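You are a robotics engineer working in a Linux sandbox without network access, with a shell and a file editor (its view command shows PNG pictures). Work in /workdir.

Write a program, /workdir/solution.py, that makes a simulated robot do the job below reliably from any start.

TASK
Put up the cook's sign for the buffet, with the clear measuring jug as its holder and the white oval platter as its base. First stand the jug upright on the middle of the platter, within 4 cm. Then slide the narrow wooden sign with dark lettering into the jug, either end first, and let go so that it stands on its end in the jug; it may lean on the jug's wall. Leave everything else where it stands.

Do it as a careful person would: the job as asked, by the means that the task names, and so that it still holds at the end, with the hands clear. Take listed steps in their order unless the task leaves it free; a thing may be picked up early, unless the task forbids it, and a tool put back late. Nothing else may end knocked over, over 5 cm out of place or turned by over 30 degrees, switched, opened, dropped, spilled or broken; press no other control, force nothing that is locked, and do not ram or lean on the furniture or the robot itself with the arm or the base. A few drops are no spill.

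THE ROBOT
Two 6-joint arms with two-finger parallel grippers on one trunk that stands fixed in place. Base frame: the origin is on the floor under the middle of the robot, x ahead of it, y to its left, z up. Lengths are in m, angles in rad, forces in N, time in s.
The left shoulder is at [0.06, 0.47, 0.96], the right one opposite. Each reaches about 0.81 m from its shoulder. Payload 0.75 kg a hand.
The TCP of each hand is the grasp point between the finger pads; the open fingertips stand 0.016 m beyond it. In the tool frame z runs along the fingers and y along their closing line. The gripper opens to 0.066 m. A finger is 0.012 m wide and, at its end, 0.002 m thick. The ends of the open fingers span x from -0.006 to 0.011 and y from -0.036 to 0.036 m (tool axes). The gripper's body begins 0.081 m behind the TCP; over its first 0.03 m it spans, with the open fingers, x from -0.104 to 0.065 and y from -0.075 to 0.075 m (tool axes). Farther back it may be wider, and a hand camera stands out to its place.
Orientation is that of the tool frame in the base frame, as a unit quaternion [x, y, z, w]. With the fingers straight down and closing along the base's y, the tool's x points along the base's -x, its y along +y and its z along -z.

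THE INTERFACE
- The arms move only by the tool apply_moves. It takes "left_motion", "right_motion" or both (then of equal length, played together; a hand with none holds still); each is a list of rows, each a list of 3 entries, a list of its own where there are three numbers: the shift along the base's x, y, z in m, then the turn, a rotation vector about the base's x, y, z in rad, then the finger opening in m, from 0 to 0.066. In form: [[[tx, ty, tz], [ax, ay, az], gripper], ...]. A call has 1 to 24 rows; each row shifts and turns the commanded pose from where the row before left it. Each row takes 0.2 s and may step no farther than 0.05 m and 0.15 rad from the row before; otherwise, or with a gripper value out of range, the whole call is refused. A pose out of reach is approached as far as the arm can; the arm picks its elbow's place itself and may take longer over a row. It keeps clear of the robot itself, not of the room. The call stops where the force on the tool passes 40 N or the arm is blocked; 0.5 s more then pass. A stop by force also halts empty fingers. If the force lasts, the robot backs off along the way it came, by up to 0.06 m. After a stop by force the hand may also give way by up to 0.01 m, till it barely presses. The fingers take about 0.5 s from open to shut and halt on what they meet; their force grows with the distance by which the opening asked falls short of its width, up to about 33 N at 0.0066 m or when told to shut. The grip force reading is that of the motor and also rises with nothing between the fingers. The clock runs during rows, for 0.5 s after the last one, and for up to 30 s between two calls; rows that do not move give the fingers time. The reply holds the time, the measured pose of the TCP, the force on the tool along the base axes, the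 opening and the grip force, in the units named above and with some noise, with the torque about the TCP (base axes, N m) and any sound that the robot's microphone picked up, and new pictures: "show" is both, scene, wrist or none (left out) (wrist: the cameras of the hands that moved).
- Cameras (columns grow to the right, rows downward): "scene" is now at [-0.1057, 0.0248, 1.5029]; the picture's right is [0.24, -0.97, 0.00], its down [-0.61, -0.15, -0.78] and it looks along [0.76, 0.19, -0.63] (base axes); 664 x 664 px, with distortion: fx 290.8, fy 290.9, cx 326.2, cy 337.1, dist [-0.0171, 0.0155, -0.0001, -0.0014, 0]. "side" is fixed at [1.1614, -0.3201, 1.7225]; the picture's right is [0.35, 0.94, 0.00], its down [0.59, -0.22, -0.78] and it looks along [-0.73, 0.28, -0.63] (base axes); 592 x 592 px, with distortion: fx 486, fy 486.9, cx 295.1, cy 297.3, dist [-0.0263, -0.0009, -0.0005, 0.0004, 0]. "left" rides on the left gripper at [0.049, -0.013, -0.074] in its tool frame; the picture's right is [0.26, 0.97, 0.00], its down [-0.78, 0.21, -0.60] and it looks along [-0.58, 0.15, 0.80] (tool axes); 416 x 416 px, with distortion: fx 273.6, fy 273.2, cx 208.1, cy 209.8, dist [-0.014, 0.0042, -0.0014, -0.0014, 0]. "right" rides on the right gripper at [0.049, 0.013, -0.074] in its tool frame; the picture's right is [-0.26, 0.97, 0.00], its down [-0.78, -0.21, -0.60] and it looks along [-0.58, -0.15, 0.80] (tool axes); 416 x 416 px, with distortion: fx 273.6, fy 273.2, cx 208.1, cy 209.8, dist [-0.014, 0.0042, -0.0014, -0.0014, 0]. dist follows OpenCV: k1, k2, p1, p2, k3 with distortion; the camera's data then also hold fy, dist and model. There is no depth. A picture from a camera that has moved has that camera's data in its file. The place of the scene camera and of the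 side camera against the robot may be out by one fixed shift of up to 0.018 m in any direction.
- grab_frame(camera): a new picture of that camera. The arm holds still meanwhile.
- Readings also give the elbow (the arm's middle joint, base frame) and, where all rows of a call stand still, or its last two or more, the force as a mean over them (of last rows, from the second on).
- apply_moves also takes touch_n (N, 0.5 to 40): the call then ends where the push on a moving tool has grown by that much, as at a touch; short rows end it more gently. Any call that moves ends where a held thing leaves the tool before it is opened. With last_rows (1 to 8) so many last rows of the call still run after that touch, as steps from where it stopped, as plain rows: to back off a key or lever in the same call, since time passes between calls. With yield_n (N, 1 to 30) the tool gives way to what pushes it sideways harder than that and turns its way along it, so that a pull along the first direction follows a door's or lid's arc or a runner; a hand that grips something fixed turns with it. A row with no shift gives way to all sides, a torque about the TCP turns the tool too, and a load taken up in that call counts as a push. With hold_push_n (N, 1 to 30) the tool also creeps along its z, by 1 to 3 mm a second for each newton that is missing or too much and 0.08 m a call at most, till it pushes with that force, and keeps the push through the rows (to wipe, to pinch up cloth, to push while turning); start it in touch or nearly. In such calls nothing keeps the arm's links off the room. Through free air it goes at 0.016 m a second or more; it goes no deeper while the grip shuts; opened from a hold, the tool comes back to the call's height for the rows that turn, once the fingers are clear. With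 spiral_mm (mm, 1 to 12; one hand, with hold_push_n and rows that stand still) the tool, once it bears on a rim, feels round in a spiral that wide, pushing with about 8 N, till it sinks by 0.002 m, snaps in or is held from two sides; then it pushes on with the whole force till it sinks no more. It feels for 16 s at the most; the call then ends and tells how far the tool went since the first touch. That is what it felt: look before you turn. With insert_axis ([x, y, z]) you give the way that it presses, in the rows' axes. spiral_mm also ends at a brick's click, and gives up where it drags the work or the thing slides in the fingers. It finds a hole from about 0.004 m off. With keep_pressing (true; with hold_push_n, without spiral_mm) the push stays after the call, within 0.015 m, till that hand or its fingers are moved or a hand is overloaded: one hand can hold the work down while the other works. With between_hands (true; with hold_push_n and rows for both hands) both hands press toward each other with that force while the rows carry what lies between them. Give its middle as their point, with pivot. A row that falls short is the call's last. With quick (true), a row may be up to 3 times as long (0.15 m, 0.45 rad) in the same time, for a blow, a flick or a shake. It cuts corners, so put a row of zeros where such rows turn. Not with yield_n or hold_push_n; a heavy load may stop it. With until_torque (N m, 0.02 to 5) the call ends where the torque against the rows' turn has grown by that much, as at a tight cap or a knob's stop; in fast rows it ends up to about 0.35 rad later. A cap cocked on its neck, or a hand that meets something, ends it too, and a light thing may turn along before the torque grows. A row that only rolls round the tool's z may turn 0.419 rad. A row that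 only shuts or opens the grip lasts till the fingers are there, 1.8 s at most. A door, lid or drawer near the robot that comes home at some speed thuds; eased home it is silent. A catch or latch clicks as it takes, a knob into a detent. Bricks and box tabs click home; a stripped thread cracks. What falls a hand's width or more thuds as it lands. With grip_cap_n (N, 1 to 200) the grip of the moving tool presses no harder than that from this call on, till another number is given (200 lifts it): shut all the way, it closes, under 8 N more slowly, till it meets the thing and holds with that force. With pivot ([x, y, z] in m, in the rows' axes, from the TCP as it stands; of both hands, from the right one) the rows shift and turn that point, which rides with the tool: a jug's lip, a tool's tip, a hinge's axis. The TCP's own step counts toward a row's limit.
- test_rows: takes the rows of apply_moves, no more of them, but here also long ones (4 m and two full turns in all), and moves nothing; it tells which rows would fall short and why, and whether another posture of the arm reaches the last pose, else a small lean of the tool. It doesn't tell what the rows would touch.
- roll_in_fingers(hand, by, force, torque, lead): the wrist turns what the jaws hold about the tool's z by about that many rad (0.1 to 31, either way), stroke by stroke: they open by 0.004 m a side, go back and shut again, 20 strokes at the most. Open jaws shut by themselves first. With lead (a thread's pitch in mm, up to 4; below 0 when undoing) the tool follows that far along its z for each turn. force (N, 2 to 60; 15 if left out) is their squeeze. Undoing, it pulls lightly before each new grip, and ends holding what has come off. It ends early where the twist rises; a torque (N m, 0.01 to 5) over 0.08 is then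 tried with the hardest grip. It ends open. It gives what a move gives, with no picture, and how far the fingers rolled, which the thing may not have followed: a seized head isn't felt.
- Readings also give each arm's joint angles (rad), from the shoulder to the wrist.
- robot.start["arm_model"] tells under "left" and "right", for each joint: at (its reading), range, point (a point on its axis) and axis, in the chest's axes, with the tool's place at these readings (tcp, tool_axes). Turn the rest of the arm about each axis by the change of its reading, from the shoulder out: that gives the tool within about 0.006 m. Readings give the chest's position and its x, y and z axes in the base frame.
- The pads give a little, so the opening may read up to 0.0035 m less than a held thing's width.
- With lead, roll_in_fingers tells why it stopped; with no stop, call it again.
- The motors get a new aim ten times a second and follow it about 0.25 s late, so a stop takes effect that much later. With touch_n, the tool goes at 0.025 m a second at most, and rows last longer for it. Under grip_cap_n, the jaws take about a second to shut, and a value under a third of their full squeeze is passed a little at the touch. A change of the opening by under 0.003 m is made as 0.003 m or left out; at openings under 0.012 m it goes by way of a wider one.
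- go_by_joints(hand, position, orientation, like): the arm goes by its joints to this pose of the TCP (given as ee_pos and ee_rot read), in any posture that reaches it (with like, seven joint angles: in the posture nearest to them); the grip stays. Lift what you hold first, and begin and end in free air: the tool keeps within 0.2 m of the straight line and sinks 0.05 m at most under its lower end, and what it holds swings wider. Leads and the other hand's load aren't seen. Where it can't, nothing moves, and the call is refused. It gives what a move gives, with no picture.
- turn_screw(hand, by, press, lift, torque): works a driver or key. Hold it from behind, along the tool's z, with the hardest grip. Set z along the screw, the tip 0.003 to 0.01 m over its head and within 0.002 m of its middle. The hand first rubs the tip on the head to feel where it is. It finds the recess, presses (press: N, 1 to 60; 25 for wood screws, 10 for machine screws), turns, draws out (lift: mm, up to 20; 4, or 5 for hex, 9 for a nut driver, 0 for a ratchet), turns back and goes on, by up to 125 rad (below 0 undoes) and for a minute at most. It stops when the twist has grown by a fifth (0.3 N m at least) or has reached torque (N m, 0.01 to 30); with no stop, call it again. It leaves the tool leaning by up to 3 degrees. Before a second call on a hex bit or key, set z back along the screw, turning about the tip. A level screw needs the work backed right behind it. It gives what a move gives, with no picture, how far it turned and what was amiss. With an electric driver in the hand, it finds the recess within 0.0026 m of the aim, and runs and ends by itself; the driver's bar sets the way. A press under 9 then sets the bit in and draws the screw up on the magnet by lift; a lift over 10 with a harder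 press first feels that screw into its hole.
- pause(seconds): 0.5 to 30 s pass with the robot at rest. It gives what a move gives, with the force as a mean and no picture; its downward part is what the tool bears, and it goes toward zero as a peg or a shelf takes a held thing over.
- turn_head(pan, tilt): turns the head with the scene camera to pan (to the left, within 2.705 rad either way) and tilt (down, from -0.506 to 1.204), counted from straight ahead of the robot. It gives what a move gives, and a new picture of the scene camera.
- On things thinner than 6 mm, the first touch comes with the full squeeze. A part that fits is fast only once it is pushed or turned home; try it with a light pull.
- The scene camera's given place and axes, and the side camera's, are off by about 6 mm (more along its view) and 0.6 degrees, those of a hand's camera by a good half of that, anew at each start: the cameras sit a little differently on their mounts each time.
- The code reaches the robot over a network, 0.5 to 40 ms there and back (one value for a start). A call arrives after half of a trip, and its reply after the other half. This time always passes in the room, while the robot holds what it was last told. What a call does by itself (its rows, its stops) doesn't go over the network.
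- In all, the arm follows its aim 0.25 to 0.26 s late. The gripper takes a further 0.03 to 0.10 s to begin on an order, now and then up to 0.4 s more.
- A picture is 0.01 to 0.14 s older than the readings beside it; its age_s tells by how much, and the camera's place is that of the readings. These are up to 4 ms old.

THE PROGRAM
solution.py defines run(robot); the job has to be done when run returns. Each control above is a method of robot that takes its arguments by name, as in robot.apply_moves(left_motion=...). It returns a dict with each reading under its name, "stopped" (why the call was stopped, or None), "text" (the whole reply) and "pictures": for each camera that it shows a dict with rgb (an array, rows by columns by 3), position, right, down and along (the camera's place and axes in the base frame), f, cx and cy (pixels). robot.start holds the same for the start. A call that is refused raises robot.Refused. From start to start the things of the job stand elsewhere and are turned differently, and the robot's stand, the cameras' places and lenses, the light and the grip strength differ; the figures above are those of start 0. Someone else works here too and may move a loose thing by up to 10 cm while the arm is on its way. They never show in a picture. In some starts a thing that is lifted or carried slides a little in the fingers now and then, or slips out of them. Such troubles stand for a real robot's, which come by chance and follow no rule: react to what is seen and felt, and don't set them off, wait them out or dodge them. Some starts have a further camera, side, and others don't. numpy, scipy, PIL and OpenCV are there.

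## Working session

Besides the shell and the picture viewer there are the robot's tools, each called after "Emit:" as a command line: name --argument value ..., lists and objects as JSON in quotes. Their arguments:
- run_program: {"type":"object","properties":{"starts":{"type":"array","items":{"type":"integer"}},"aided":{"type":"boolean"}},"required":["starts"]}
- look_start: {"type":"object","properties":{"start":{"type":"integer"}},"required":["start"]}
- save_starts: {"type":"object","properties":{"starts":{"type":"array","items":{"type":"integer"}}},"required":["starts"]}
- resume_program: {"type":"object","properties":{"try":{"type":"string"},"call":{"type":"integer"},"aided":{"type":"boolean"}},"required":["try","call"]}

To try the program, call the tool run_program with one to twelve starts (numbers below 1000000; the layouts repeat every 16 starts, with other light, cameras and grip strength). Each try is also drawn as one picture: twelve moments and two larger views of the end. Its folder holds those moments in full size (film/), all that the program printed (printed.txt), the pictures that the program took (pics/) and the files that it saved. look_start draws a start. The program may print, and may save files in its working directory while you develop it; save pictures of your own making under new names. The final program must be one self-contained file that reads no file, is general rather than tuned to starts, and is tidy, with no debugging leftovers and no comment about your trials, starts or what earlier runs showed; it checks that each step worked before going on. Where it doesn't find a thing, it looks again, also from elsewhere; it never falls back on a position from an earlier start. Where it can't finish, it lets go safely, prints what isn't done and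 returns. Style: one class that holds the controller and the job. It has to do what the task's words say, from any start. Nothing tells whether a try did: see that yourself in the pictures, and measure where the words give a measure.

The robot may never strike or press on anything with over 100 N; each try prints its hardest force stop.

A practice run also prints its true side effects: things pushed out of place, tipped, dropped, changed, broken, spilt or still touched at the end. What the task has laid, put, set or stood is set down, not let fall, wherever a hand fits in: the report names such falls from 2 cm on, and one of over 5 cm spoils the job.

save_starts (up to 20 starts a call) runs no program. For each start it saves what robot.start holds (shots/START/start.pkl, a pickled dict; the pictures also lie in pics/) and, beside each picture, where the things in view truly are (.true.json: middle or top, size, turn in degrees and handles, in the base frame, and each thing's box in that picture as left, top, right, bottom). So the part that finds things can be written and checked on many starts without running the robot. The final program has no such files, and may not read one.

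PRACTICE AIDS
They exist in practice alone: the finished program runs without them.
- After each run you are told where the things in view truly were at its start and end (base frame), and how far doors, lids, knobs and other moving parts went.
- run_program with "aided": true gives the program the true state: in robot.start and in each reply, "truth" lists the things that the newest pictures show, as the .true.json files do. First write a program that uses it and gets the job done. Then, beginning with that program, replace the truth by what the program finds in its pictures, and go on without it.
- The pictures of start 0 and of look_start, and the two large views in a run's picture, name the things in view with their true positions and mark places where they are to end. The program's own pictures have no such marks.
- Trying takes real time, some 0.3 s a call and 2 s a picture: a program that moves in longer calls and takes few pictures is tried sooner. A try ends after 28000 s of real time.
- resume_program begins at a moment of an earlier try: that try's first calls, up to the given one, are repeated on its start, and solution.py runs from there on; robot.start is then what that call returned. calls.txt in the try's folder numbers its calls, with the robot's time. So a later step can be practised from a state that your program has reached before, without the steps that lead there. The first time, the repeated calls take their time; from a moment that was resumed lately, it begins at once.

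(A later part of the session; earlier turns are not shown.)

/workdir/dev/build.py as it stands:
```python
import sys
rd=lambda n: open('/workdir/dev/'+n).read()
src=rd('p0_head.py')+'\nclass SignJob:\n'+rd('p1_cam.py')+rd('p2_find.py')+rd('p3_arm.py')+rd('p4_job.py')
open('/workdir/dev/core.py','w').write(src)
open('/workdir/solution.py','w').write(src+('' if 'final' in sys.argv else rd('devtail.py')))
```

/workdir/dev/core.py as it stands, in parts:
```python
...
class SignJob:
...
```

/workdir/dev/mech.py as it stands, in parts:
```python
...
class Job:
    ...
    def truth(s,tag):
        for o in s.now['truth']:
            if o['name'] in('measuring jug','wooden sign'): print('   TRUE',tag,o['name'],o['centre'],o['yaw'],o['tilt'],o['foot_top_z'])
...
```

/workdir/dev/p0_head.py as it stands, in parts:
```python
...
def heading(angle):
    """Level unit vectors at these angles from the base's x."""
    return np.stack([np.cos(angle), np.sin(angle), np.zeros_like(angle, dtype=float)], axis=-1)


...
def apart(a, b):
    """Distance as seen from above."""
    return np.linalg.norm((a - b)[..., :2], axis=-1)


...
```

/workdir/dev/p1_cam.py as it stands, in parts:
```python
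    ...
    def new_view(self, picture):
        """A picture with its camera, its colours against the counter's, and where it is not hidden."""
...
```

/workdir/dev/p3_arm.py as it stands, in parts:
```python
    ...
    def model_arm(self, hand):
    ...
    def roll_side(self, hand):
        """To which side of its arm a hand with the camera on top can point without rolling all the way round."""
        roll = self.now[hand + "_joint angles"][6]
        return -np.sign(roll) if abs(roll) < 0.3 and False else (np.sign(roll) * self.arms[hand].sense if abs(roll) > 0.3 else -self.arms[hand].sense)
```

```bash
cd /workdir/dev; cat p4_job.py; cat devtail.py
```

```text
    # ---------------------------------------------------------------- the jug

    def lookouts(self, hand, target):
        """Poses from which the hand's camera looks down on the target from different sides."""
        arm, side = self.arms[hand], self.roll_side(hand)

        def lookout(aside, tilt):
            R = leaning(self.bearing(hand, target) + side * aside, tilt)
            return target - R @ (0.25 * arm.sight + arm.camera), R

        for aside, least in ((0.35, 0.8), (0.9, 0.9), (0.5, 0.6), (0.6, 1.1)):
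            choices = [(self.strain(hand, [lookout(aside, tilt)]) + 2 * tilt, tilt) for tilt in np.arange(least, 1.5, 0.05)]
            cost, tilt = min(choices)
            if cost < np.inf:
                yield lookout(aside, tilt)

    def survey_jug(self, hand, near):
        """Look down on this place until two pictures agree on the jug. Returns it and the pictures."""
        views = []
        for pose in self.lookouts(hand, near + 0.125 * UP):
            self.travel(hand, pose)
            view = self.hand_view(hand)
            if view.ties is None:
                continue
            views.append(view)
            if len(views) < 2:
                continue
            finds = [self.find_jug(v, [o for o in views if o is not v] + [self.map], near) for v in views]
            newest = finds[-1]
            same = [f for f in finds if f.score > 0.2 and apart(f.at, newest.at) < 0.008]
            if newest.score > 0.2 and len(same) >= 2:
                turns = np.mean([f.turns for f in same], axis=0)
                yaw = np.radians(3 * turns.argmax())
                return Thing(at=np.mean([f.at for f in same], axis=0), yaw=yaw, turns=turns), views
        return None, views

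    def nearer_hand(self, point):
        """The left hand does all it can reach, since it serves the platter."""
        left, right = (apart(point, self.arms[hand].shoulder) for hand in ("left", "right"))
        return "left" if left < max(right, 0.66) else "right"

    def locate_jug(self, scene, expected):
        for near in expected + self.guess_jugs(scene):
            hand = self.nearer_hand(near)
            self.park("left" if hand == "right" else "right")
            jug, views = self.survey_jug(hand, self.resting(near))
            if jug:
                return jug, views
        raise RuntimeError("the jug was not found")

    @staticmethod
    def pinch(foot, direction, side, tilt):
        """The pose that pinches the jug's wall on that side, with the fingers leaning along the rim."""
        out, ahead = heading(direction + side * np.pi / 2), heading(direction)
        p = foot + (JUG_RIM - 0.006) * out + (0.004 + 0.0135 * tilt) * ahead + (JUG_HEIGHT - 0.035 + 0.025 * tilt) * UP
        return p, turn(JUG_TAPER * np.cross(UP, out)) @ leaning(direction, tilt)

    def way_to_rim(self, foot, direction, side, tilt):
        (p, R), ahead = self.pinch(foot, direction, side, tilt), heading(direction)
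        return [(p + 0.075 * UP - 0.045 * ahead, R), (p + (0.06 - 0.03 * tilt) * UP - 0.008 * ahead, R), (p, R)]

    def plan_landing(self, hand, goal, side, tilt, roll_side):
        """(strain, direction) of the best way to hold the jug when it is set down at goal."""
        def strain(direction):
            p, R = self.pinch(goal, direction, side, tilt)
            return self.strain(hand, [(p + 0.045 * UP, R)] + self.way_to_rim(goal, direction, side, tilt))

        directions = self.bearing(hand, goal) + roll_side * np.array([0.25, 0.4, 0.55, 0.7])
        return min((strain(direction), direction) for direction in directions)

    def plan_jug_move(self, hand, goal):
        """The easiest grip on the rim, clear of handle and spout, that takes the jug to goal; or None."""
        jug, plans = self.jug, []
        for roll_side, side, tilt in product((1, -1), (1, -1), np.radians([25, 35, 45, 52])):
            landing = self.plan_landing(hand, goal, side, tilt, roll_side)[0]
            for aside in np.arange(0.25, 1.2, 0.15):
                direction = self.bearing(hand, jug.at) + roll_side * aside
                askew = np.arcsin(abs(np.sin(direction - jug.yaw)))
                way = self.way_to_rim(jug.at, direction, side, tilt)
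                cost = max(landing, self.strain(hand, way)) + 1.5 * tilt + 3 * max(0, askew - 0.25)
                cost += 0.1 * (roll_side != self.roll_side(hand))
                if cost < np.inf and askew < 0.65 and self.hand_gap(way[-1], ignore=["wall"]) > 0.005:
                    plans.append(Thing(cost=cost, hand=hand, direction=direction, side=side, tilt=tilt, roll_side=roll_side))
        return min(plans, key=lambda plan: plan.cost, default=None)

    def relay_spot(self, scene):
        """A free spot of the counter that both arms reach."""
        step = 0.01
        points = grid(*AREA, step)
        tone = self.flatten(self.map, self.map.tone, points, step, -9.0)
        stone = morph((tone.min(axis=2) > -0.45) & (np.ptp(tone, axis=2) < 0.3), cv2.MORPH_CLOSE, 3)
        room = cv2.distanceTransform(np.pad(stone.astype(np.uint8), 1), cv2.DIST_L2, 5)[1:-1, 1:-1] * step
        from_platter = apart(points, self.platter.at) * (1 - 1 / np.maximum(self.platter_radius(points), 1e-3))
        cost = np.maximum(apart(points, self.arms["left"].shoulder), 0.56)
        cost += 2 * np.maximum(0, apart(points, self.arms["right"].shoulder) - 0.6) + 0.1 * apart(points, self.jug.at)
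        cost += 10 * np.maximum(0, 0.08 - room) + 10 * np.maximum(0, 0.08 - from_platter)
        if self.sign:
            from_sign = apart(points[:, :, None], self.sign_points(self.sign.at, self.sign.R)).min(axis=2)
            cost += 5 * np.maximum(0, JUG_HANDLE + 0.02 - from_sign)
        return peaks(-cost, points, 1, 0)[0][1]

    def take_jug(self, plan, views):
        hand, grip = plan.hand, (plan.direction, plan.side, plan.tilt)
        hover = self.way_to_rim(self.jug.at, *grip)[0]
        self.travel(hand, (hover[0] + 0.02 * UP - 0.02 * heading(plan.direction), hover[1]))
        self.glide(hand, [hover])
        view = self.hand_view(hand)
        seen = self.find_jug(view, views + [self.map], self.jug.at)
        if seen.score < 0.15 or apart(seen.at, self.jug.at) > 0.012:
            self.expected = [seen.at, self.jug.at]
            raise RuntimeError("the jug is no longer where it was")
        self.jug.at = (self.jug.at + seen.at) / 2
        _, above, pinch = self.way_to_rim(self.jug.at, *grip)
        self.glide(hand, [above], 0.02)
        self.settle(hand, above, 0.004)
        self.glide(hand, [pinch], 0.012)
        self.settle(hand, pinch)
        if not 0.002 < self.set_fingers(hand, 0.0) < 0.025:
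            raise RuntimeError("the fingers did not get the jug's rim")
        self.arms[hand].load = Thing(name="jug", least_opening=0.001)

    def carry_jug(self, plan, foot, direction, goal, height):
        """Take the held jug from over foot to over goal, higher where it passes the sign."""
        last = self.plan_landing(plan.hand, goal, plan.side, plan.tilt, plan.roll_side)
        if last[0] == np.inf:
            raise RuntimeError("the jug's place is out of reach")
        poses = []
        for share in np.linspace(0, 1, int(apart(foot, goal) / 0.03) + 2):
            spot = foot + share * (goal - foot)
            spot[2] = COUNTER + height
            if self.sign and apart(self.sign_points(self.sign.at, self.sign.R), spot).min() < JUG_HANDLE + 0.03:
                spot[2] = max(spot[2], COUNTER + 2 * SIGN_HALF[2] + 0.02)
            poses.append(self.pinch(spot, direction + share * (last[1] - direction), plan.side, plan.tilt))
        self.glide(plan.hand, poses[:1], 0.012)
        self.settle(plan.hand, poses[0], 0.006)
        self.glide(plan.hand, poses[1:], 0.02)
        return last[1]

    def move_jug(self, scene, views):
        """Take the jug to the platter, or, if the left hand can't, to where that hand can get it."""
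        goal, plan = self.platter.at, self.plan_jug_move("left", self.platter.at)
        to_platter = plan is not None and plan.cost < 2.3
        if not to_platter:
            spot = self.relay_spot(scene)
            relay = self.plan_jug_move("right", spot) if apart(spot, self.jug.at) > 0.04 else None
            if relay is None and plan is None:
                raise RuntimeError("neither hand can move the jug")
            to_platter = relay is None
            if relay:
                goal, plan = spot, relay
        hand = plan.hand
        self.park("left" if hand == "right" else "right")
        self.take_jug(plan, views)
        foot, direction = self.jug.at, plan.direction
        self.expected = [goal, foot]
        for _ in range(3):
            direction = self.carry_jug(plan, foot, direction, goal, 0.05 if to_platter else 0.025)
            foot = goal
            if not to_platter:
                break
            self.platter = self.find_platter([self.scene_view(), self.hand_view(hand)]) or self.platter
            goal = self.platter.at
            if apart(foot, goal) < 0.012:
                break
        self.jug = Thing(at=goal, yaw=self.jug.yaw + direction - plan.direction)
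        self.expected = [goal]
        way = self.way_to_rim(goal, direction, plan.side, plan.tilt)
        low = (way[-1][0] + 0.015 * UP, way[-1][1])
        self.glide(hand, [low], 0.012)
        self.settle(hand, low, 0.005)
        self.set_down(hand)
        self.arms[hand].load = None
        self.set_fingers(hand, 0.04)
        self.glide(hand, way[1::-1], 0.015)
        self.set_fingers(hand, OPEN)

    # ---------------------------------------------------------------- the sign

    def sign_grip(self, sign, end, tilt):
        """The pose, and the width between the fingers, for taking the sign by that end from above."""
        along = sign.R[:, 0] * -end
        upright = 1 + np.abs(sign.R[2, 1:]).argmax()
        top = sign.R[:, upright] * np.sign(sign.R[2, upright])
        frame = np.column_stack([-along, np.cross(along, top), top])
        p = sign.at - (SIGN_HALF[0] - 0.016) * along + 0.004 * top
        return (p, frame @ leaning(0.0, -tilt)), 2 * SIGN_HALF[3 - upright]

    def way_to_sign(self, sign, end, tilt):
        (p, R), _ = self.sign_grip(sign, end, tilt)
        return [(p - 0.1 * R[:, 2] + 0.04 * UP, R), (p - 0.06 * R[:, 2], R), (p, R)]

    def plan_sign_grip(self):
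        plans = []
        for end, tilt in product((1, -1), np.radians([25, 35, 45])):
            way, width = self.way_to_sign(self.sign, end, tilt), self.sign_grip(self.sign, end, tilt)[1]
            lifted = (way[-1][0] + 0.12 * UP, way[-1][1])
            cost = self.strain("left", way + [lifted]) + 2 * abs(tilt - np.radians(35))
            for opening in np.arange(OPEN, width + 0.015, -0.007):
                room = min(self.hand_gap(pose, opening, ["sign", "counter"]) for pose in way + [lifted])
                if room > 0 and cost < np.inf:
                    tight = 60 * max(0, 0.012 - min(room, (opening - width) / 2))
                    plans.append(Thing(cost=cost + tight, end=end, tilt=tilt, opening=opening))
        if not plans:
            raise RuntimeError("the sign lies where the hand can't take it")
        return min(plans, key=lambda plan: plan.cost)

    def take_sign(self, scene):
        hand, views = "left", [scene]
        plan = self.plan_sign_grip()
        self.set_fingers(hand, OPEN)
        for stage in (0, 1):
            pose = self.way_to_sign(self.sign, plan.end, plan.tilt)[stage]
            if stage == 0:
                self.travel(hand, pose)
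            else:
                self.glide(hand, [pose], 0.02)
                self.settle(hand, pose, 0.004)
            views.append(self.hand_view(hand))
            seen = self.find_sign(views)
            if seen is None or apart(seen.at, self.sign.at) > 0.025:
                raise RuntimeError("the sign is no longer where it was")
            self.sign = seen
            plan = self.plan_sign_grip()
        _, near, grip = self.way_to_sign(self.sign, plan.end, plan.tilt)
        width = self.sign_grip(self.sign, plan.end, plan.tilt)[1]
        self.arms[hand].opening = plan.opening
        near = ((near[0] + 2 * grip[0]) / 3 + 0.02 * UP, grip[1])
        self.glide(hand, [near], 0.015)
        self.settle(hand, near)
        self.glide(hand, [grip], 0.01)
        self.settle(hand, grip)
        if abs(self.set_fingers(hand, 0.0) - width + 0.001) > 0.005:
            raise RuntimeError("the fingers did not get the sign")
        p, R = self.pose(hand)
        axes = grip[1].T @ self.sign.R * (-plan.end, -plan.end, 1)
        self.arms[hand].load = Thing(name="sign", least_opening=width - 0.008, at=R.T @ (self.sign.at - p) * (1, 0, 1), R=axes)
        self.sign = None
        return grip

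    def held_sign(self, pose):
        load = self.arms["left"].load
        return pose[0] + pose[1] @ load.at, pose[1] @ load.R

    def way_into_jug(self, direction, lean):
        """Tool poses that bring the sign's foot beside the jug, over its mouth, half way in and near its floor."""
        load = self.arms["left"].load
        along = load.R[:, 0]
        foot, tilt = load.at + SIGN_HALF[0] * along, np.arctan2(-along[0], along[2])
        back = -heading(self.bearing("left", self.jug.at))
        stations = ((0.11, JUG_HEIGHT + 0.035, lean), (0, JUG_HEIGHT + 0.025, lean), (0, 0.085, lean / 2),
                    (0, JUG_FLOOR + 0.02, 0))
        poses = []
        for distance, height, slant in stations:
            R = leaning(direction, tilt + slant)
            poses.append((self.jug.at + distance * back + height * UP - R @ foot, R))
        return poses

    def plan_insertion(self, start):
        """The easiest way into the jug for the held sign, with the swing that leads there from start."""
        plans, first = [], self.joints("left", *start)
        for aside, lean in product((-0.55, -0.35, 0.25, 0.4, 0.55, 0.7), (0.0, 0.12, 0.24, 0.36, 0.48)):
            direction = self.bearing("left", self.jug.at) + aside
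            way = self.way_into_jug(direction, lean)
            cost = self.strain("left", way) + lean
            if cost < np.inf:
                last = self.joints("left", *way[0])
                plans.append(Thing(cost=cost + 0.3 * np.abs(last - first).max(), direction=direction, lean=lean, last=last))
        for plan in sorted(plans, key=lambda plan: plan.cost):
            plan.swing = self.sweep("left", first, plan.last)
            if all(min(self.hand_gap(pose, 0.02), self.gap(self.sign_points(*self.held_sign(pose)))) > 0.02 for pose in plan.swing):
                return plan
        raise RuntimeError("there is no way into the jug")

    def check_held_sign(self, views):
        """Measure how the sign sits in the fingers now."""
        load, (p, R) = self.arms["left"].load, self.pose("left")
        closing = np.abs(load.R[1]) > 0.7
        leeway = np.append(np.where(closing, 0.002, 0.02), np.where(closing, 0.3, 0.01))
        seen = self.fit_sign(views, *self.held_sign((p, R)), leeway)
        if seen.score > 0.5:
            load.at, load.R = R.T @ (seen.at - p), R.T @ seen.R
        return seen

    def put_sign_in(self, grip, views):
        hand = "left"
        lifted = (grip[0] + 0.12 * UP, grip[1])
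        plan = self.plan_insertion(lifted)
        self.glide(hand, [lifted], 0.015)
        self.glide(hand, plan.swing)
        scene, view = self.scene_view(), self.hand_view(hand)
        self.check_held_sign([scene, view])
        seen = self.find_jug(scene, [self.map], self.jug.at)
        _, over, inside, low = self.way_into_jug(plan.direction, plan.lean)
        self.glide(hand, [over], 0.02)
        self.settle(hand, over, 0.004)
        self.check_held_sign([self.scene_view(), self.hand_view(hand)])
        _, over, inside, low = self.way_into_jug(plan.direction, plan.lean)
        self.settle(hand, over, 0.004)
        self.glide(hand, [inside], 0.012)
        self.settle(hand, inside, 0.005)
        self.glide(hand, [low], 0.012)
        self.settle(hand, low, 0.005)
        self.set_down(hand)
        width = self.now[hand + "_opening"]
        self.arms[hand].load = None
        self.set_fingers(hand, min(width + 0.025, OPEN))
        p, R = self.pose(hand)
        self.glide(hand, [(p - 0.07 * R[:, 2], R)], 0.012)
        self.set_fingers(hand, OPEN)
        self.sign = Thing(at=self.jug.at + (JUG_FLOOR + SIGN_HALF[0]) * UP, R=turn(plan.direction * UP) @ turn([0, np.pi / 2, 0]))

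    # ---------------------------------------------------------------- the job

    def __init__(self, robot):
        self.robot, self.now = robot, robot.start
        self.arms = {hand: self.model_arm(hand) for hand in ("left", "right")}
        self.platter = self.jug = self.sign = None
        self.expected, self.anchors = [], []
        self.map = self.new_view(robot.start["pictures"]["scene"])
        for hand in self.arms:
            self.hand_view(hand, robot.start["pictures"][hand])

    def step(self):
        scene = self.scene_view()
        self.platter = self.find_platter([scene]) or self.platter
        self.sign = self.find_sign([scene]) or self.sign
        self.jug, views = self.locate_jug(scene, self.expected)
        self.expected = [self.jug.at]
        self.platter = self.find_platter([self.map if len(self.anchors) < 5 else scene] + views) or self.platter
        if apart(self.jug.at, self.platter.at) > 0.022:
            self.move_jug(scene, views)
            return False
        self.put_sign_in(self.take_sign(scene), views)
        self.park("left")
        return True

    def run(self):
        for _ in range(6):
            try:
                if self.step():
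                    break
            except RuntimeError as trouble:
                print("Trouble:", trouble)
                for hand, arm in self.arms.items():
                    if arm.load:
                        return
                    if np.linalg.norm(self.read_pose(hand)[0] - arm.home[0]) > 0.05:
                        self.set_fingers(hand, OPEN)
                        p, R = self.pose(hand)
                        self.glide(hand, [(p + 0.05 * UP - 0.04 * heading(self.bearing(hand, p)), R)])
                        self.park(hand)


def run(robot):
    SignJob(robot).run()


# ======== development wrapper
import pickle, time, traceback
np.set_printoptions(precision=3, suppress=True, linewidth=200)
class Spy:
    def __init__(s, robot):
        s.r = robot; s.start = robot.start; s.Refused = robot.Refused; s.log = [('start', {}, robot.start)]; s.truth = {}; s.note(robot.start); s.n = 0
    def note(s, r):
        for o in r.get('truth') or []: s.truth[o['name']] = o
    def __getattr__(s, name):
        def call(**kw):
            r = getattr(s.r, name)(**kw); s.log.append((name, kw, r)); s.n += 1
            if r.get('pictures'): s.note(r)
            h = kw.get('hand') or ('left' if 'left_motion' in kw else 'right' if 'right_motion' in kw else None)
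            if h and 'time' in r:
                extra = {k: v for k, v in kw.items() if k not in ('hand', 'left_motion', 'right_motion', 'position', 'orientation', 'like')}
                print(f"  . {s.n} {name[:5]} {h} t={r['time']} p={r[h+'_ee_pos']} F={r[h+'_contact_force']} o={r[h+'_opening']} q={np.round(r[h+'_joint angles'],2).tolist()} {extra or ''} {r['stopped'] or ''}".replace(', ', ','))
                for k in r:
                    if k not in s.start and k not in ('pictures',) and 'mean force' not in k and 'joints allow' not in k: print('  . key', k, r[k])
            return r
        return call
def mm(v): return (np.asarray(v) * 1000).round(1)
class Dev(SignJob):
    def tj(s):
        j = s.robot.truth.get('measuring jug')
        if not j: return None
        y = np.radians(j['yaw']); return np.array(j['centre']) - 0.015 * heading(y), y, j['tilt']
    def vi(s, v): return getattr(v, 'n', 0)
    def new_view(s, pic):
        v = super().new_view(pic); v.n = s.robot.n; return v
    def hand_view(s, hand, picture=None):
        v = super().hand_view(hand, picture); a = s.arms[hand]
        p, R = s.pose(hand); r = s.read_pose(hand)
        print(f"VIEW {v.n} {hand} ok={v.ties is not None} shift={mm(p - r[0])} skew={np.degrees(turn_vector(R @ r[1].T)).round(1)} q={np.round(s.now[hand + '_joint angles'], 2)}")
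        s.robot.log.append(('view', {'hand': hand, 'n': v.n}, dict(p=v.p, R=v.R, ok=v.ties is not None, q=s.now[hand + '_joint angles'], read=r, map=(s.map.p, s.map.R))))
        return v
    def find_jug(s, view, others, near, *a, **k):
        f = super().find_jug(view, others, near, *a, **k); t = s.tj()
        err = f" err={mm(f.at - t[0])[:2]} yawerr={(3 * f.turns.argmax() - np.degrees(t[1]) + 180) % 360 - 180:.0f} tilt={t[2]}" if t else ''
        print(f"JUG view {view.n} at={f.at} score={f.score:.2f} handle={f.turns.max():.2f}@{3 * f.turns.argmax()}{err}")
        s.robot.log.append(('find_jug', {}, dict(view=view.n, others=[o.n for o in others], near=near, at=f.at, truth=t, platter=s.platter)))
        return f
    def find_platter(s, views):
        f = super().find_platter(views); t = s.robot.truth.get('serving platter')
        print('PLATTER', [v.n for v in views], f and f"at={f.at} yaw={np.degrees(f.yaw):.0f} score={f.score:.2f}", f and t and f"err={mm(f.at - t['centre'])[:2]}")
        return f
    def report_sign(s, tag, views, f):
        t = s.robot.truth.get('wooden sign')
        print(tag, [v.n for v in views], f and f"at={f.at} d={f.R[:, 0]} up={f.R[2]} ov={np.round(f.overlaps, 2)}", f and t and f"err={mm(f.at - t['centre'])} yaw={t['yaw']} tilt={t['tilt']}")
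    def find_sign(s, views, *a, **k):
        f = super().find_sign(views, *a, **k); s.report_sign('SIGN', views, f); return f
    def check_held_sign(s, views):
        l = s.arms['left'].load; b = l.at.copy(), l.R[:, 0].copy(); nom = s.held_sign(s.pose('left'))
        f = super().check_held_sign(views); s.report_sign('HELD', views, f); t = s.robot.truth.get('wooden sign')
        print('     in hand', mm(b[0]), '->', mm(l.at), 'angle', np.degrees([np.arctan2(-b[1][0], b[1][2]), np.arctan2(-l.R[0, 0], l.R[2, 0])]).round(1), t and f"nominal err={mm(nom[0] - t['centre'])}")
        return f
    def plan_jug_move(s, hand, goal):
        p = super().plan_jug_move(hand, goal)
        print('PLAN jug', hand, goal, p and f"cost={p.cost:.2f} tilt={np.degrees(p.tilt):.0f} aside={p.direction - s.bearing(hand, s.jug.at):.2f} side={p.side} askew={np.degrees(np.arcsin(abs(np.sin(p.direction - s.jug.yaw)))):.0f}"); return p
    def plan_sign_grip(s, *a, **k):
        p = super().plan_sign_grip(*a, **k); print(f"PLAN grip cost={p.cost:.2f} end={p.end} tilt={np.degrees(p.tilt):.0f} open={p.opening:.3f}"); return p
    def plan_insertion(s, *a, **k):
        p = super().plan_insertion(*a, **k); print(f"PLAN insert cost={p.cost:.2f} aside={p.direction - s.bearing('left', s.jug.at):.2f} lean={p.lean}"); return p
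    def true_now(s, tag):
        if s.robot.start.get('truth'):
            print('TRUE', tag, s.robot.n, *[f"{o['name'][-4:]} {o['centre']} yaw={o['yaw']} tilt={o['tilt']} z={o['foot_top_z']}" for o in s.now.get('truth', []) if o['name'] in ('measuring jug', 'wooden sign')])
    def set_fingers(s, hand, opening):
        s.true_now('before fingers'); w = super().set_fingers(hand, opening); s.true_now(f'fingers {opening:.3f}->{w}'); return w
    def set_down(s, hand, *a, **k):
        s.true_now('before set_down'); return super().set_down(hand, *a, **k)
def run(robot):
    spy = Spy(robot); t = time.process_time()
    try: Dev(spy).run()
    except Exception: traceback.print_exc(file=__import__('sys').stdout); raise
    finally:
        print('cpu', time.process_time() - t); pickle.dump(spy.log, open('log.pkl', 'wb'))
```

```bash
cd /workdir/dev; python3 - <<'E'
s=open('p3_arm.py').read()
old=s[s.index('        roll = self.now[hand + "_joint angles"][6]'):]
new='''        arm, roll = self.arms[hand], self.now[hand + "_joint angles"][6]
        return arm.sense * (np.sign(roll) if abs(roll) > 0.3 else -1)

'''
open('p3_arm.py','w').write(s.replace(old,new))
E
python3 build.py; python3 -m pyflakes ../solution.py 2>/dev/null | head; nproc
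```

```text
2
```

Emit:
run_program --starts '[0]' --aided true

```text
start 0: the program ran to its end; ended at 94 s after 69 calls; force stops 0; side effects: none; picture: runs/007_start0/film.png
truly, at the start (base frame, m): measuring jug middle [0.527, -0.018, 0.982], turned -97.0 degrees; serving platter middle [0.62, 0.32, 0.924], turned -90.0 degrees; wooden sign middle [0.429, 0.228, 0.932], turned 113.0 degrees; dial middle [0.67, -0.41, 0.958], turned to 0.0 degrees (shut 0.0, open 355.0); kitchen timer middle [0.67, -0.41, 0.927], turned -105.0 degrees
truly, at the end (base frame, m): measuring jug middle [0.621, -0.042, 0.982], turned -95.0 degrees; serving platter middle [0.62, 0.32, 0.924], turned -90.0 degrees; wooden sign middle [0.429, 0.228, 0.932], turned 113.0 degrees; dial middle [0.67, -0.41, 0.958], turned to 0.0 degrees (shut 0.0, open 355.0); kitchen timer middle [0.67, -0.41, 0.927], turned -105.0 degrees
truly, parts that move: dial turns from 0 (shut) to 355 (open) degrees: 0 at the start, 0 to 0 on the way, 0 at the end; pan unit drawer slides from 0 (shut) to 495 (open) mm: 0 at the start, 0 to 0 on the way, 0 at the end; tongs lock ring slides from 0 (shut) to 13 (open) mm: -0 at the start, -0 to -0 on the way, -0 at the end; top linen unit drawer slides from 0 (shut) to 495 (open) mm: 0 at the start, 0 to 0 on the way, 0 at the end; ketchup bottle flip lid turns from 0 (shut) to 150 (open) degrees: -0 at the start, -0 to -0 on the way, -0 at the end
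n [0.429, 0.228, 0.932] yaw=113.0 tilt=0 z=[0.91, 0.955]
  . 56 apply right t=76.0 p=[0.4492,-0.019,1.1391] F=[12.1,24.1,2.8] o=0.0659 q=[1.19,0.64,0.0,0.95,-1.48,1.39,-1.61]  
  . 57 go_by right t=77.6 p=[0.4798,-0.346,1.1293] F=[15.5,11.1,5.9] o=0.0659 q=[0.6,0.19,0.0,1.26,-0.75,1.64,-0.81]  
  . 58 go_by right t=79.2 p=[0.3063,-0.4701,1.1528] F=[12.0,1.1,8.5] o=0.0659 q=[0.0,-0.31,0.0,1.58,-0.01,1.9,-0.01]  
PLATTER [59] at=[0.616 0.316 0.916] yaw=90 score=0.74 err=[-4. -4.]
SIGN [59] at=[0.427 0.225 0.932] d=[-0.389  0.921 -0.   ] up=[-0.  0.  1.] ov=[0.95] err=[-1.7 -3.2  0.4] yaw=113.0 tilt=0
  . 60 go_by right t=81.7 p=[0.4833,-0.3429,1.146] F=[-13.1,-6.1,-7.6] o=0.0659 q=[0.43,0.03,0.0,1.34,-0.32,1.37,-1.22]  
  . 61 go_by right t=83.3 p=[0.52,-0.065,1.1545] F=[-11.8,-14.6,-6.6] o=0.0659 q=[0.87,0.36,0.0,1.1,-0.64,0.83,-2.42]  
VIEW 62 right ok=True shift=[  2.1 -10.   -8.9] skew=[ 1.1  2.2 -1.7] q=[ 0.87  0.36  0.    1.1  -0.64  0.83 -2.42]
  . 63 go_by right t=85.5 p=[0.4409,-0.0794,1.3032] F=[-8.0,-20.5,-11.8] o=0.0659 q=[1.16,0.45,0.0,0.77,-1.48,1.37,-1.62]  
  . 64 go_by right t=86.6 p=[0.4752,0.0008,1.1089] F=[-8.9,-21.5,-3.2] o=0.0659 q=[1.16,0.8,0.0,0.76,-1.48,1.37,-1.62]  
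VIEW 65 right ok=True shift=[  5.9 -12.   -6.2] skew=[ 1.8  1.4 -2.2] q=[ 1.16  0.8   0.    0.76 -1.48  1.37 -1.62]
JUG view 62 at=[ 0.62  -0.027  0.91 ] score=0.38 handle=0.25@213 err=[-1.8 -0.2] yawerr=-52 tilt=0
JUG view 65 at=[ 0.618 -0.028  0.91 ] score=0.44 handle=0.24@30 err=[-4.3 -0.7] yawerr=125 tilt=0
PLATTER [59, 62, 65] at=[0.616 0.316 0.916] yaw=90 score=0.74 err=[-4. -4.]
PLAN jug left [0.616 0.316 0.916] None
PLAN jug right [0.41 0.02 0.91] None
Trouble: neither hand can move the jug
TRUE before fingers 65  jug [0.621, -0.042, 0.982] yaw=-95.0 tilt=0 z=[0.91, 1.055] sign [0.429, 0.228, 0.932] yaw=113.0 tilt=0 z=[0.91, 0.955]
  . 66 apply right t=89.5 p=[0.4751,0.001,1.1084] F=[-5.6,-13.2,-0.4] o=0.0659 q=[1.16,0.8,0.0,0.76,-1.48,1.37,-1.62]  
TRUE fingers 0.066->0.0659 66  jug [0.621, -0.042, 0.982] yaw=-95.0 tilt=0 z=[0.91, 1.055] sign [0.429, 0.228, 0.932] yaw=113.0 tilt=0 z=[0.91, 0.955]
  . 67 apply right t=90.6 p=[0.4521,-0.0213,1.1372] F=[10.8,24.7,1.7] o=0.0659 q=[1.19,0.65,0.0,0.95,-1.48,1.4,-1.62]  
  . 68 go_by right t=92.2 p=[0.4798,-0.347,1.1287] F=[16.0,10.6,5.8] o=0.0659 q=[0.6,0.2,0.0,1.26,-0.74,1.65,-0.82]  
  . 69 go_by right t=93.8 p=[0.3063,-0.4703,1.153] F=[12.1,1.2,8.1] o=0.0659 q=[0.0,-0.31,0.0,1.58,-0.0,1.9,-0.01]  
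cpu 20.026792164
```

```bash
cd /workdir/runs/007_start0; grep -v '^  \.' printed.txt | cut -c1-220; ls pics | head -50
```

```text
VIEW 0 left ok=True shift=[-0.6  0.5 -4.6] skew=[-1.  -0.3  0.9] q=[ 0.   -0.34  0.    1.58  0.    1.9  -0.  ]
VIEW 0 right ok=True shift=[ 5.   8.3 -1.9] skew=[ 1.3  1.8 -0.4] q=[ 0.   -0.34  0.    1.58 -0.    1.9  -0.  ]
PLATTER [1] at=[0.616 0.32  0.916] yaw=90 score=0.74 err=[-4.  0.]
SIGN [1] at=[0.427 0.232 0.932] d=[-0.395  0.919  0.   ] up=[0. 0. 1.] ov=[0.95] err=[-1.6  3.6  0.4] yaw=113.0 tilt=0
VIEW 4 left ok=True shift=[-0.1  3.7  0.9] skew=[-1.6  1.   0.7] q=[ 0.94  0.28  0.    1.08 -0.44  1.03 -2.58]
VIEW 6 left ok=True shift=[-1.   2.3 -1.5] skew=[-1.5  1.3  0.6] q=[ 1.3   0.55  0.    1.07 -1.31  1.4  -1.62]
JUG view 4 at=[ 0.528 -0.004  0.91 ] score=0.40 handle=0.29@264 err=[-0.3 -0.9] yawerr=1 tilt=0
JUG view 6 at=[ 0.528 -0.004  0.91 ] score=0.52 handle=0.19@48 err=[-0.8 -0.9] yawerr=145 tilt=0
PLATTER [0, 4, 6] at=[0.616 0.316 0.916] yaw=90 score=0.75 err=[-4. -4.]
PLAN jug left [0.616 0.316 0.916] cost=1.98 tilt=52 aside=-0.70 side=-1 askew=11
VIEW 12 left ok=True shift=[ 0.6 -0.8  3.8] skew=[-1.3  0.6  0.7] q=[0.65 0.49 0.   0.92 0.64 1.1  2.13]
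JUG view 12 at=[ 0.621 -0.029  0.91 ] score=0.14 handle=0.38@267 err=[-1.6 -1.9] yawerr=2 tilt=0
Trouble: the jug is no longer where it was
TRUE before fingers 12  jug [0.621, -0.042, 0.982] yaw=-95.0 tilt=0 z=[0.91, 1.055] sign [0.429, 0.228, 0.932] yaw=113.0 tilt=0 z=[0.91, 0.955]
TRUE fingers 0.066->0.0659 13  jug [0.621, -0.042, 0.982] yaw=-95.0 tilt=0 z=[0.91, 1.055] sign [0.429, 0.228, 0.932] yaw=113.0 tilt=0 z=[0.91, 0.955]
PLATTER [17] at=[0.616 0.316 0.916] yaw=90 score=0.74 err=[-4. -4.]
SIGN [17] at=[0.427 0.225 0.932] d=[-0.392  0.92   0.   ] up=[0. 0. 1.] ov=[0.95] err=[-1.6 -2.7  0.4] yaw=113.0 tilt=0
VIEW 20 right ok=True shift=[ 1.2 -9.9 -8.6] skew=[ 1.1  2.3 -1.6] q=[ 0.83  0.35  0.    1.08 -0.59  0.88 -2.46]
VIEW 23 right ok=True shift=[  5.6 -12.4  -5.5] skew=[ 1.9  1.4 -2.2] q=[ 1.16  0.8   0.    0.77 -1.48  1.37 -1.61]
JUG view 20 at=[ 0.62  -0.027  0.91 ] score=0.31 handle=0.32@225 err=[-2.6 -0.4] yawerr=-40 tilt=0
JUG view 23 at=[ 0.618 -0.028  0.91 ] score=0.45 handle=0.29@309 err=[-4.1 -1.4] yawerr=44 tilt=0
PLATTER [17, 20, 23] at=[0.616 0.316 0.916] yaw=90 score=0.74 err=[-4. -4.]
PLAN jug left [0.616 0.316 0.916] None
PLAN jug right [0.41 0.02 0.91] None
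Trouble: neither hand can move the jug
TRUE before fingers 23  jug [0.621, -0.042, 0.982] yaw=-95.0 tilt=0 z=[0.91, 1.055] sign [0.429, 0.228, 0.932] yaw=113.0 tilt=0 z=[0.91, 0.955]
TRUE fingers 0.066->0.0659 24  jug [0.621, -0.042, 0.982] yaw=-95.0 tilt=0 z=[0.91, 1.055] sign [0.429, 0.228, 0.932] yaw=113.0 tilt=0 z=[0.91, 0.955]
PLATTER [28] at=[0.616 0.316 0.916] yaw=90 score=0.74 err=[-4. -4.]
SIGN [28] at=[0.428 0.225 0.932] d=[-0.393  0.92   0.   ] up=[0. 0. 1.] ov=[0.95] err=[-1.2 -3.2  0.4] yaw=113.0 tilt=0
VIEW 31 right ok=True shift=[  1.9 -10.4  -8.9] skew=[ 1.1  2.2 -1.7] q=[ 0.87  0.36  0.    1.09 -0.65  0.84 -2.42]
VIEW 34 right ok=True shift=[  5.8 -12.2  -6.4] skew=[ 1.8  1.3 -2.2] q=[ 1.17  0.8   0.    0.78 -1.48  1.37 -1.61]
JUG view 31 at=[ 0.62  -0.027  0.91 ] score=0.37 handle=0.27@219 err=[-1.8 -0.4] yawerr=-46 tilt=0
JUG view 34 at=[ 0.621 -0.028  0.91 ] score=0.44 handle=0.22@180 err=[-0.8 -1.4] yawerr=-85 tilt=0
PLATTER [28, 31, 34] at=[0.616 0.316 0.916] yaw=90 score=0.74 err=[-4. -4.]
PLAN jug left [0.616 0.316 0.916] None
PLAN jug right [0.41 0.02 0.91] None
Trouble: neither hand can move the jug
TRUE before fingers 34  jug [0.621, -0.042, 0.982] yaw=-95.0 tilt=0 z=[0.91, 1.055] sign [0.429, 0.228, 0.932] yaw=113.0 tilt=0 z=[0.91, 0.955]
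TRUE fingers 0.066->0.0659 35  jug [0.621, -0.042, 0.982] yaw=-95.0 tilt=0 z=[0.91, 1.055] sign [0.429, 0.228, 0.932] yaw=113.0 tilt=0 z=[0.91, 0.955]
PLATTER [39] at=[0.616 0.316 0.916] yaw=90 score=0.75 err=[-4. -4.]
SIGN [39] at=[0.427 0.225 0.932] d=[-0.392  0.92   0.   ] up=[0. 0. 1.] ov=[0.95] err=[-1.6 -2.7  0.4] yaw=113.0 tilt=0
VIEW 42 right ok=True shift=[  1.7 -10.1  -8.8] skew=[ 1.1  2.2 -1.7] q=[ 0.86  0.36  0.    1.09 -0.64  0.83 -2.43]
VIEW 44 right ok=True shift=[  5.3 -12.2  -6.7] skew=[ 1.7  1.4 -2.2] q=[ 1.16  0.8   0.    0.76 -1.48  1.36 -1.62]
JUG view 42 at=[ 0.62  -0.027  0.91 ] score=0.39 handle=0.29@213 err=[-2.3  0.1] yawerr=-52 tilt=0
JUG view 44 at=[ 0.617 -0.028  0.91 ] score=0.41 handle=0.25@30 err=[-4.8 -0.9] yawerr=125 tilt=0
PLATTER [39, 42, 44] at=[0.616 0.316 0.916] yaw=90 score=0.74 err=[-4. -4.]
PLAN jug left [0.616 0.316 0.916] None
PLAN jug right [0.41 0.02 0.91] None
Trouble: neither hand can move the jug
TRUE before fingers 44  jug [0.621, -0.042, 0.982] yaw=-95.0 tilt=0 z=[0.91, 1.055] sign [0.429, 0.228, 0.932] yaw=113.0 tilt=0 z=[0.91, 0.955]
TRUE fingers 0.066->0.0659 45  jug [0.621, -0.042, 0.982] yaw=-95.0 tilt=0 z=[0.91, 1.055] sign [0.429, 0.228, 0.932] yaw=113.0 tilt=0 z=[0.91, 0.955]
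PLATTER [49] at=[0.616 0.316 0.916] yaw=90 score=0.74 err=[-4. -4.]
SIGN [49] at=[0.428 0.225 0.932] d=[-0.39   0.921  0.   ] up=[0. 0. 1.] ov=[0.95] err=[-1.5 -2.8  0.4] yaw=113.0 tilt=0
VIEW 52 right ok=True shift=[ 2.5 -9.6 -8.6] skew=[ 1.   2.3 -1.7] q=[ 0.87  0.35  0.    1.1  -0.65  0.83 -2.42]
VIEW 54 right ok=True shift=[  5.8 -12.3  -6.2] skew=[ 1.8  1.4 -2.2] q=[ 1.17  0.78  0.    0.8  -1.48  1.36 -1.6 ]
JUG view 52 at=[ 0.62  -0.027  0.91 ] score=0.37 handle=0.26@216 err=[-2.6  0.1] yawerr=-49 tilt=0
JUG view 54 at=[ 0.621 -0.028  0.91 ] score=0.44 handle=0.20@180 err=[-1.1 -1.4] yawerr=-85 tilt=0
PLATTER [49, 52, 54] at=[0.616 0.316 0.916] yaw=90 score=0.74 err=[-4. -4.]
PLAN jug left [0.616 0.316 0.916] None
PLAN jug right [0.41 0.02 0.91] None
Trouble: neither hand can move the jug
TRUE before fingers 54  jug [0.621, -0.042, 0.982] yaw=-95.0 tilt=0 z=[0.91, 1.055] sign [0.429, 0.228, 0.932] yaw=113.0 tilt=0 z=[0.91, 0.955]
TRUE fingers 0.066->0.0659 55  jug [0.621, -0.042, 0.982] yaw=-95.0 tilt=0 z=[0.91, 1.055] sign [0.429, 0.228, 0.932] yaw=113.0 tilt=0 z=[0.91, 0.955]
PLATTER [59] at=[0.616 0.316 0.916] yaw=90 score=0.74 err=[-4. -4.]
SIGN [59] at=[0.427 0.225 0.932] d=[-0.389  0.921 -0.   ] up=[-0.  0.  1.] ov=[0.95] err=[-1.7 -3.2  0.4] yaw=113.0 tilt=0
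VIEW 62 right ok=True shift=[  2.1 -10.   -8.9] skew=[ 1.1  2.2 -1.7] q=[ 0.87  0.36  0.    1.1  -0.64  0.83 -2.42]
VIEW 65 right ok=True shift=[  5.9 -12.   -6.2] skew=[ 1.8  1.4 -2.2] q=[ 1.16  0.8   0.    0.76 -1.48  1.37 -1.62]
JUG view 62 at=[ 0.62  -0.027  0.91 ] score=0.38 handle=0.25@213 err=[-1.8 -0.2] yawerr=-52 tilt=0
JUG view 65 at=[ 0.618 -0.028  0.91 ] score=0.44 handle=0.24@30 err=[-4.3 -0.7] yawerr=125 tilt=0
PLATTER [59, 62, 65] at=[0.616 0.316 0.916] yaw=90 score=0.74 err=[-4. -4.]
PLAN jug left [0.616 0.316 0.916] None
PLAN jug right [0.41 0.02 0.91] None
Trouble: neither hand can move the jug
TRUE before fingers 65  jug [0.621, -0.042, 0.982] yaw=-95.0 tilt=0 z=[0.91, 1.055] sign [0.429, 0.228, 0.932] yaw=113.0 tilt=0 z=[0.91, 0.955]
TRUE fingers 0.066->0.0659 66  jug [0.621, -0.042, 0.982] yaw=-95.0 tilt=0 z=[0.91, 1.055] sign [0.429, 0.228, 0.932] yaw=113.0 tilt=0 z=[0.91, 0.955]
cpu 20.026792164
000_left.json
000_left.png
000_right.json
000_right.png
000_scene.json
000_scene.png
000_side.json
000_side.png
001_scene.json
001_scene.png
004_left.json
004_left.png
007_left.json
007_left.png
014_left.json
014_left.png
020_scene.json
020_scene.png
023_right.json
023_right.png
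027_right.json
027_right.png
033_scene.json
033_scene.png
036_right.json
036_right.png
040_right.json
040_right.png
046_scene.json
046_scene.png
049_right.json
049_right.png
052_right.json
052_right.png
058_scene.json
058_scene.png
061_right.json
061_right.png
064_right.json
064_right.png
070_scene.json
070_scene.png
073_right.json
073_right.png
077_right.json
077_right.png
```

View /workdir/runs/007_start0/film.png

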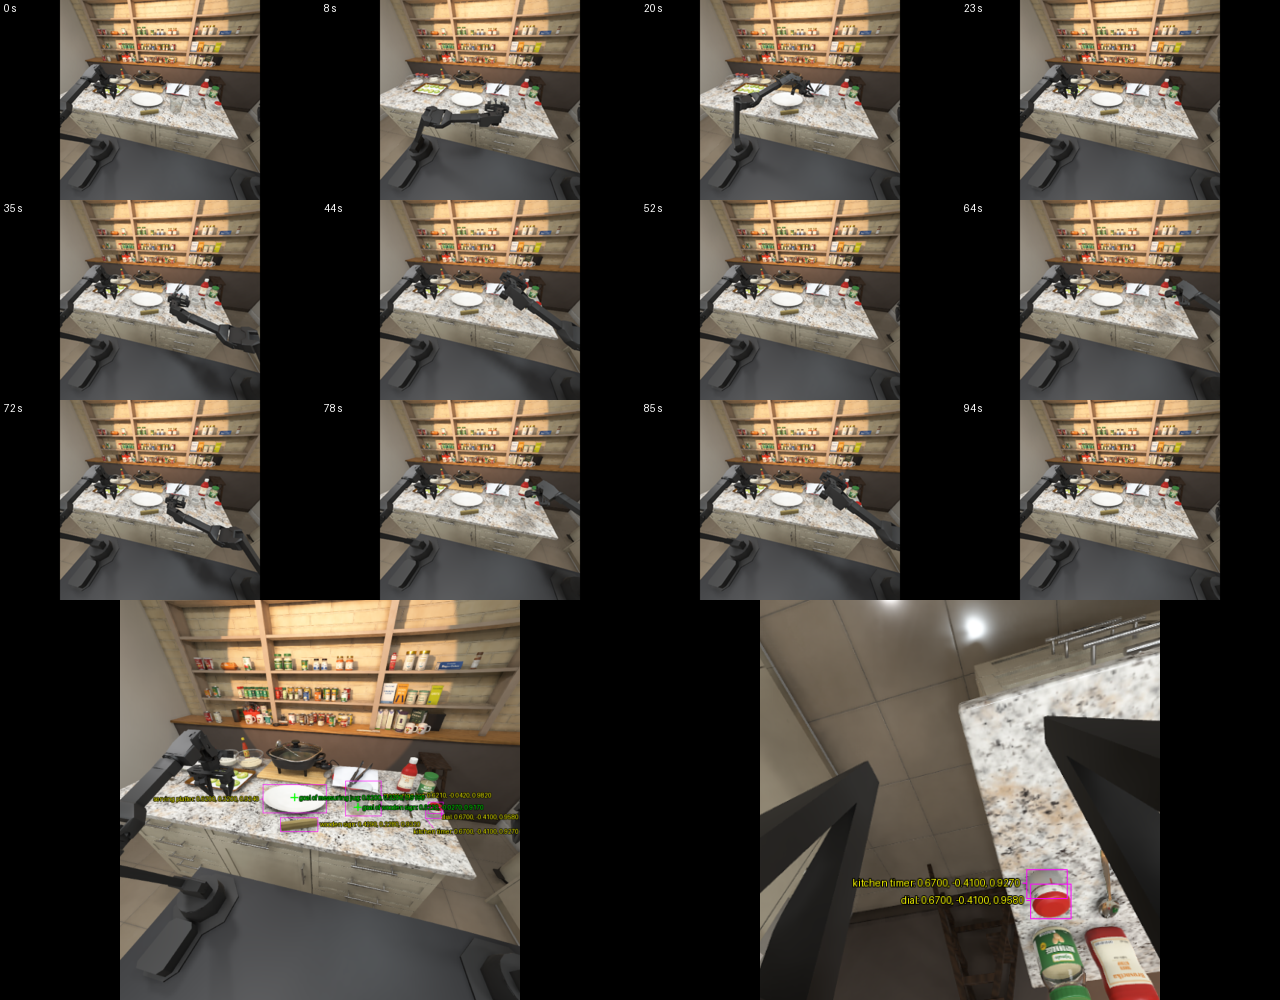

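```bash
cd /workdir/dev; grep '^  \.' ../runs/007_start0/printed.txt | head -12 | cut -c1-200; cat offline.py; cat > rep.py <<'E'
import pickle, sys, numpy as np, cv2
sys.path.insert(0,'/workdir/dev')
import importlib
rd=lambda n: open('/workdir/dev/'+n).read()
exec(rd('p0_head.py')+'\nclass SignJob:\n'+rd('p1_cam.py')+rd('p2_find.py')+rd('p3_arm.py')+rd('p4_job.py'))
np.set_printoptions(precision=3, suppress=True, linewidth=200)
class Rob:
    pass
def load(run):
    """returns job (no robot), views by number, raw log"""
    log=pickle.load(open(f'/workdir/runs/{run}/log.pkl','rb'))
    job=SignJob.__new__(SignJob); job.robot=Rob(); job.robot.start=log[0][2]; job.now=log[0][2]
    job.arms={h:job.model_arm(h) for h in ('left','right')}; job.platter=job.jug=job.sign=None
    job.map=job.new_view(log[0][2]['pictures']['scene']); job.map.n=0; job.map.cam='scene'
    views={0:job.map}; n=0; truth={o['name']:o for o in log[0][2].get('truth') or []}; job.map.truth=dict(truth)
    last=[e for e in log if e[0]=='view'][-1][2]['map']; job.map.p,job.map.R=last
    for name,kw,r in log[1:]:
        if name=='view':
            if kw['n']>0: v=views[kw['n']]; v.p,v.R,v.q,v.read=r['p'],r['R'],r['q'],r['read']; v.ok=r['ok']
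        elif name in('find_jug','note'): pass
        else:
            n+=1
            for o in r.get('truth') or []: truth[o['name']]=o
            for cam,pic in (r.get('pictures') or {}).items():
                v=job.new_view(pic); v.n=n; v.cam=cam; v.truth=dict(truth); views[n]=v
                if cam=='scene':
                    v.p=v.read_p+job.map.p-job.map.read_p; v.R=v.read_R@job.map.read_R.T@job.map.R
    return job,views,log
def true_jug(v):
    j=v.truth['measuring jug']; y=np.radians(j['yaw']); at=np.array(j['centre'])-0.015*heading(y); at[2]=j['foot_top_z'][0]
    return at,y
E
python3 - <<'E'
import sys; sys.path.insert(0,'/workdir/dev')
from rep import *
job,views,log=load('007_start0')
a=job.arms['left']; print(a.upper,a.fore,a.palm,a.limits)
import json,glob
for s in range(16):
    t=json.load(open(sorted(glob.glob(f'/workdir/shots/{s}/pics/*scene.true.json'))[0]))
    t=t if isinstance(t,list) else t.get('things',t)
    j=[o for o in t if o['name']=='measuring jug'][0]; at=np.array(j['centre'])-0.015*heading(np.radians(j['yaw']))
    print(s,at[:2],j['yaw'],round(apart(at,job.arms['left'].shoulder),3),round(apart(at,job.arms['right'].shoulder),3))
E
```

```text
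  . 2 go_by left t=3.8 p=[0.4449,0.3234,1.1571] F=[-11.0,6.8,-9.6] o=0.0659 q=[0.47,-0.03,0.0,1.34,-0.22,1.47,-1.29]  
  . 3 go_by left t=5.5 p=[0.4519,0.0559,1.1657] F=[-10.9,15.3,-9.6] o=0.0659 q=[0.94,0.28,0.0,1.08,-0.44,1.03,-2.58]  
  . 5 go_by left t=7.9 p=[0.3898,0.0023,1.1172] F=[-5.1,21.4,-4.6] o=0.0659 q=[1.3,0.55,0.0,1.07,-1.31,1.4,-1.62]  
  . 7 go_by left t=11.2 p=[0.4236,0.0469,1.0853] F=[-0.1,-3.3,-6.0] o=0.0659 q=[1.08,0.45,0.0,1.03,-0.66,1.32,-0.37]  
  . 8 go_by left t=12.8 p=[0.4228,0.0592,1.1563] F=[1.0,-1.9,-6.5] o=0.0659 q=[0.85,0.29,0.0,0.98,-0.01,1.24,0.88]  
  . 9 go_by left t=14.5 p=[0.4044,0.0862,1.3048] F=[2.5,-2.8,-3.3] o=0.0659 q=[0.62,0.14,0.0,0.92,0.64,1.16,2.13]  
  . 10 go_by left t=15.6 p=[0.4725,0.0387,1.1344] F=[-3.7,3.5,1.3] o=0.0659 q=[0.62,0.46,0.0,0.92,0.65,1.16,2.13]  
  . 11 apply left t=16.4 p=[0.4755,0.0207,1.1183] F=[1.9,0.1,5.0] o=0.0659 q=[0.65,0.49,0.0,0.92,0.64,1.1,2.13]  
  . 13 apply left t=18.7 p=[0.4757,0.0199,1.1172] F=[0.3,1.0,5.1] o=0.0659 q=[0.65,0.49,0.0,0.92,0.64,1.1,2.13]  
  . 14 apply left t=19.9 p=[0.4528,0.0405,1.1484] F=[18.7,-15.4,7.4] o=0.0659 q=[0.64,0.4,0.0,0.96,0.63,1.17,2.17]  
  . 15 go_by left t=21.4 p=[0.4404,0.2757,1.1425] F=[16.0,-6.9,7.3] o=0.0659 q=[0.33,0.06,0.0,1.27,0.32,1.53,1.09]  
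  . 16 go_by left t=22.9 p=[0.3064,0.4683,1.1531] F=[11.1,-1.3,8.3] o=0.0659 q=[0.0,-0.31,0.0,1.58,0.0,1.9,0.0]  
import pickle, json, sys, time
src=open('p0_head.py').read()+'\nclass Eye:\n'+open('p1_cam.py').read()+open('p2_find.py').read()
exec(src)
np.set_printoptions(precision=3,suppress=True,linewidth=200)
0.3058809735828628 0.2999736821789538 0.19970643454831394 [[-3.054  3.054]
 [-1.815  1.222]
 [ 0.     0.   ]
 [ 0.035  3.107]
 [-3.054  3.054]
 [-1.833  2.199]
 [-3.054  3.054]]
0 [ 0.529 -0.003] -97.0 0.666 0.662
1 [0.415 0.031] -16.0 0.564 0.614
2 [ 0.54  -0.084] -111.0 0.733 0.616
3 [ 0.48  -0.148] -131.0 0.747 0.529
4 [ 0.544 -0.022] 66.0 0.69 0.66
5 [ 0.413 -0.104] -117.0 0.674 0.509
6 [ 0.441 -0.041] 45.0 0.637 0.574
7 [ 0.563 -0.008] 42.0 0.694 0.683
8 [ 0.449 -0.13 ] 127.0 0.715 0.517
9 [ 0.431 -0.09 ] 123.0 0.672 0.532
10 [ 0.43  -0.214] -121.0 0.778 0.45
11 [ 0.495 -0.22 ] -117.0 0.815 0.502
12 [ 0.482 -0.101] -140.0 0.711 0.561
13 [ 0.369 -0.141] 100.0 0.684 0.451
14 [ 0.473 -0.13 ] -175.0 0.728 0.535
15 [ 0.386 -0.165] 107.0 0.714 0.447
```

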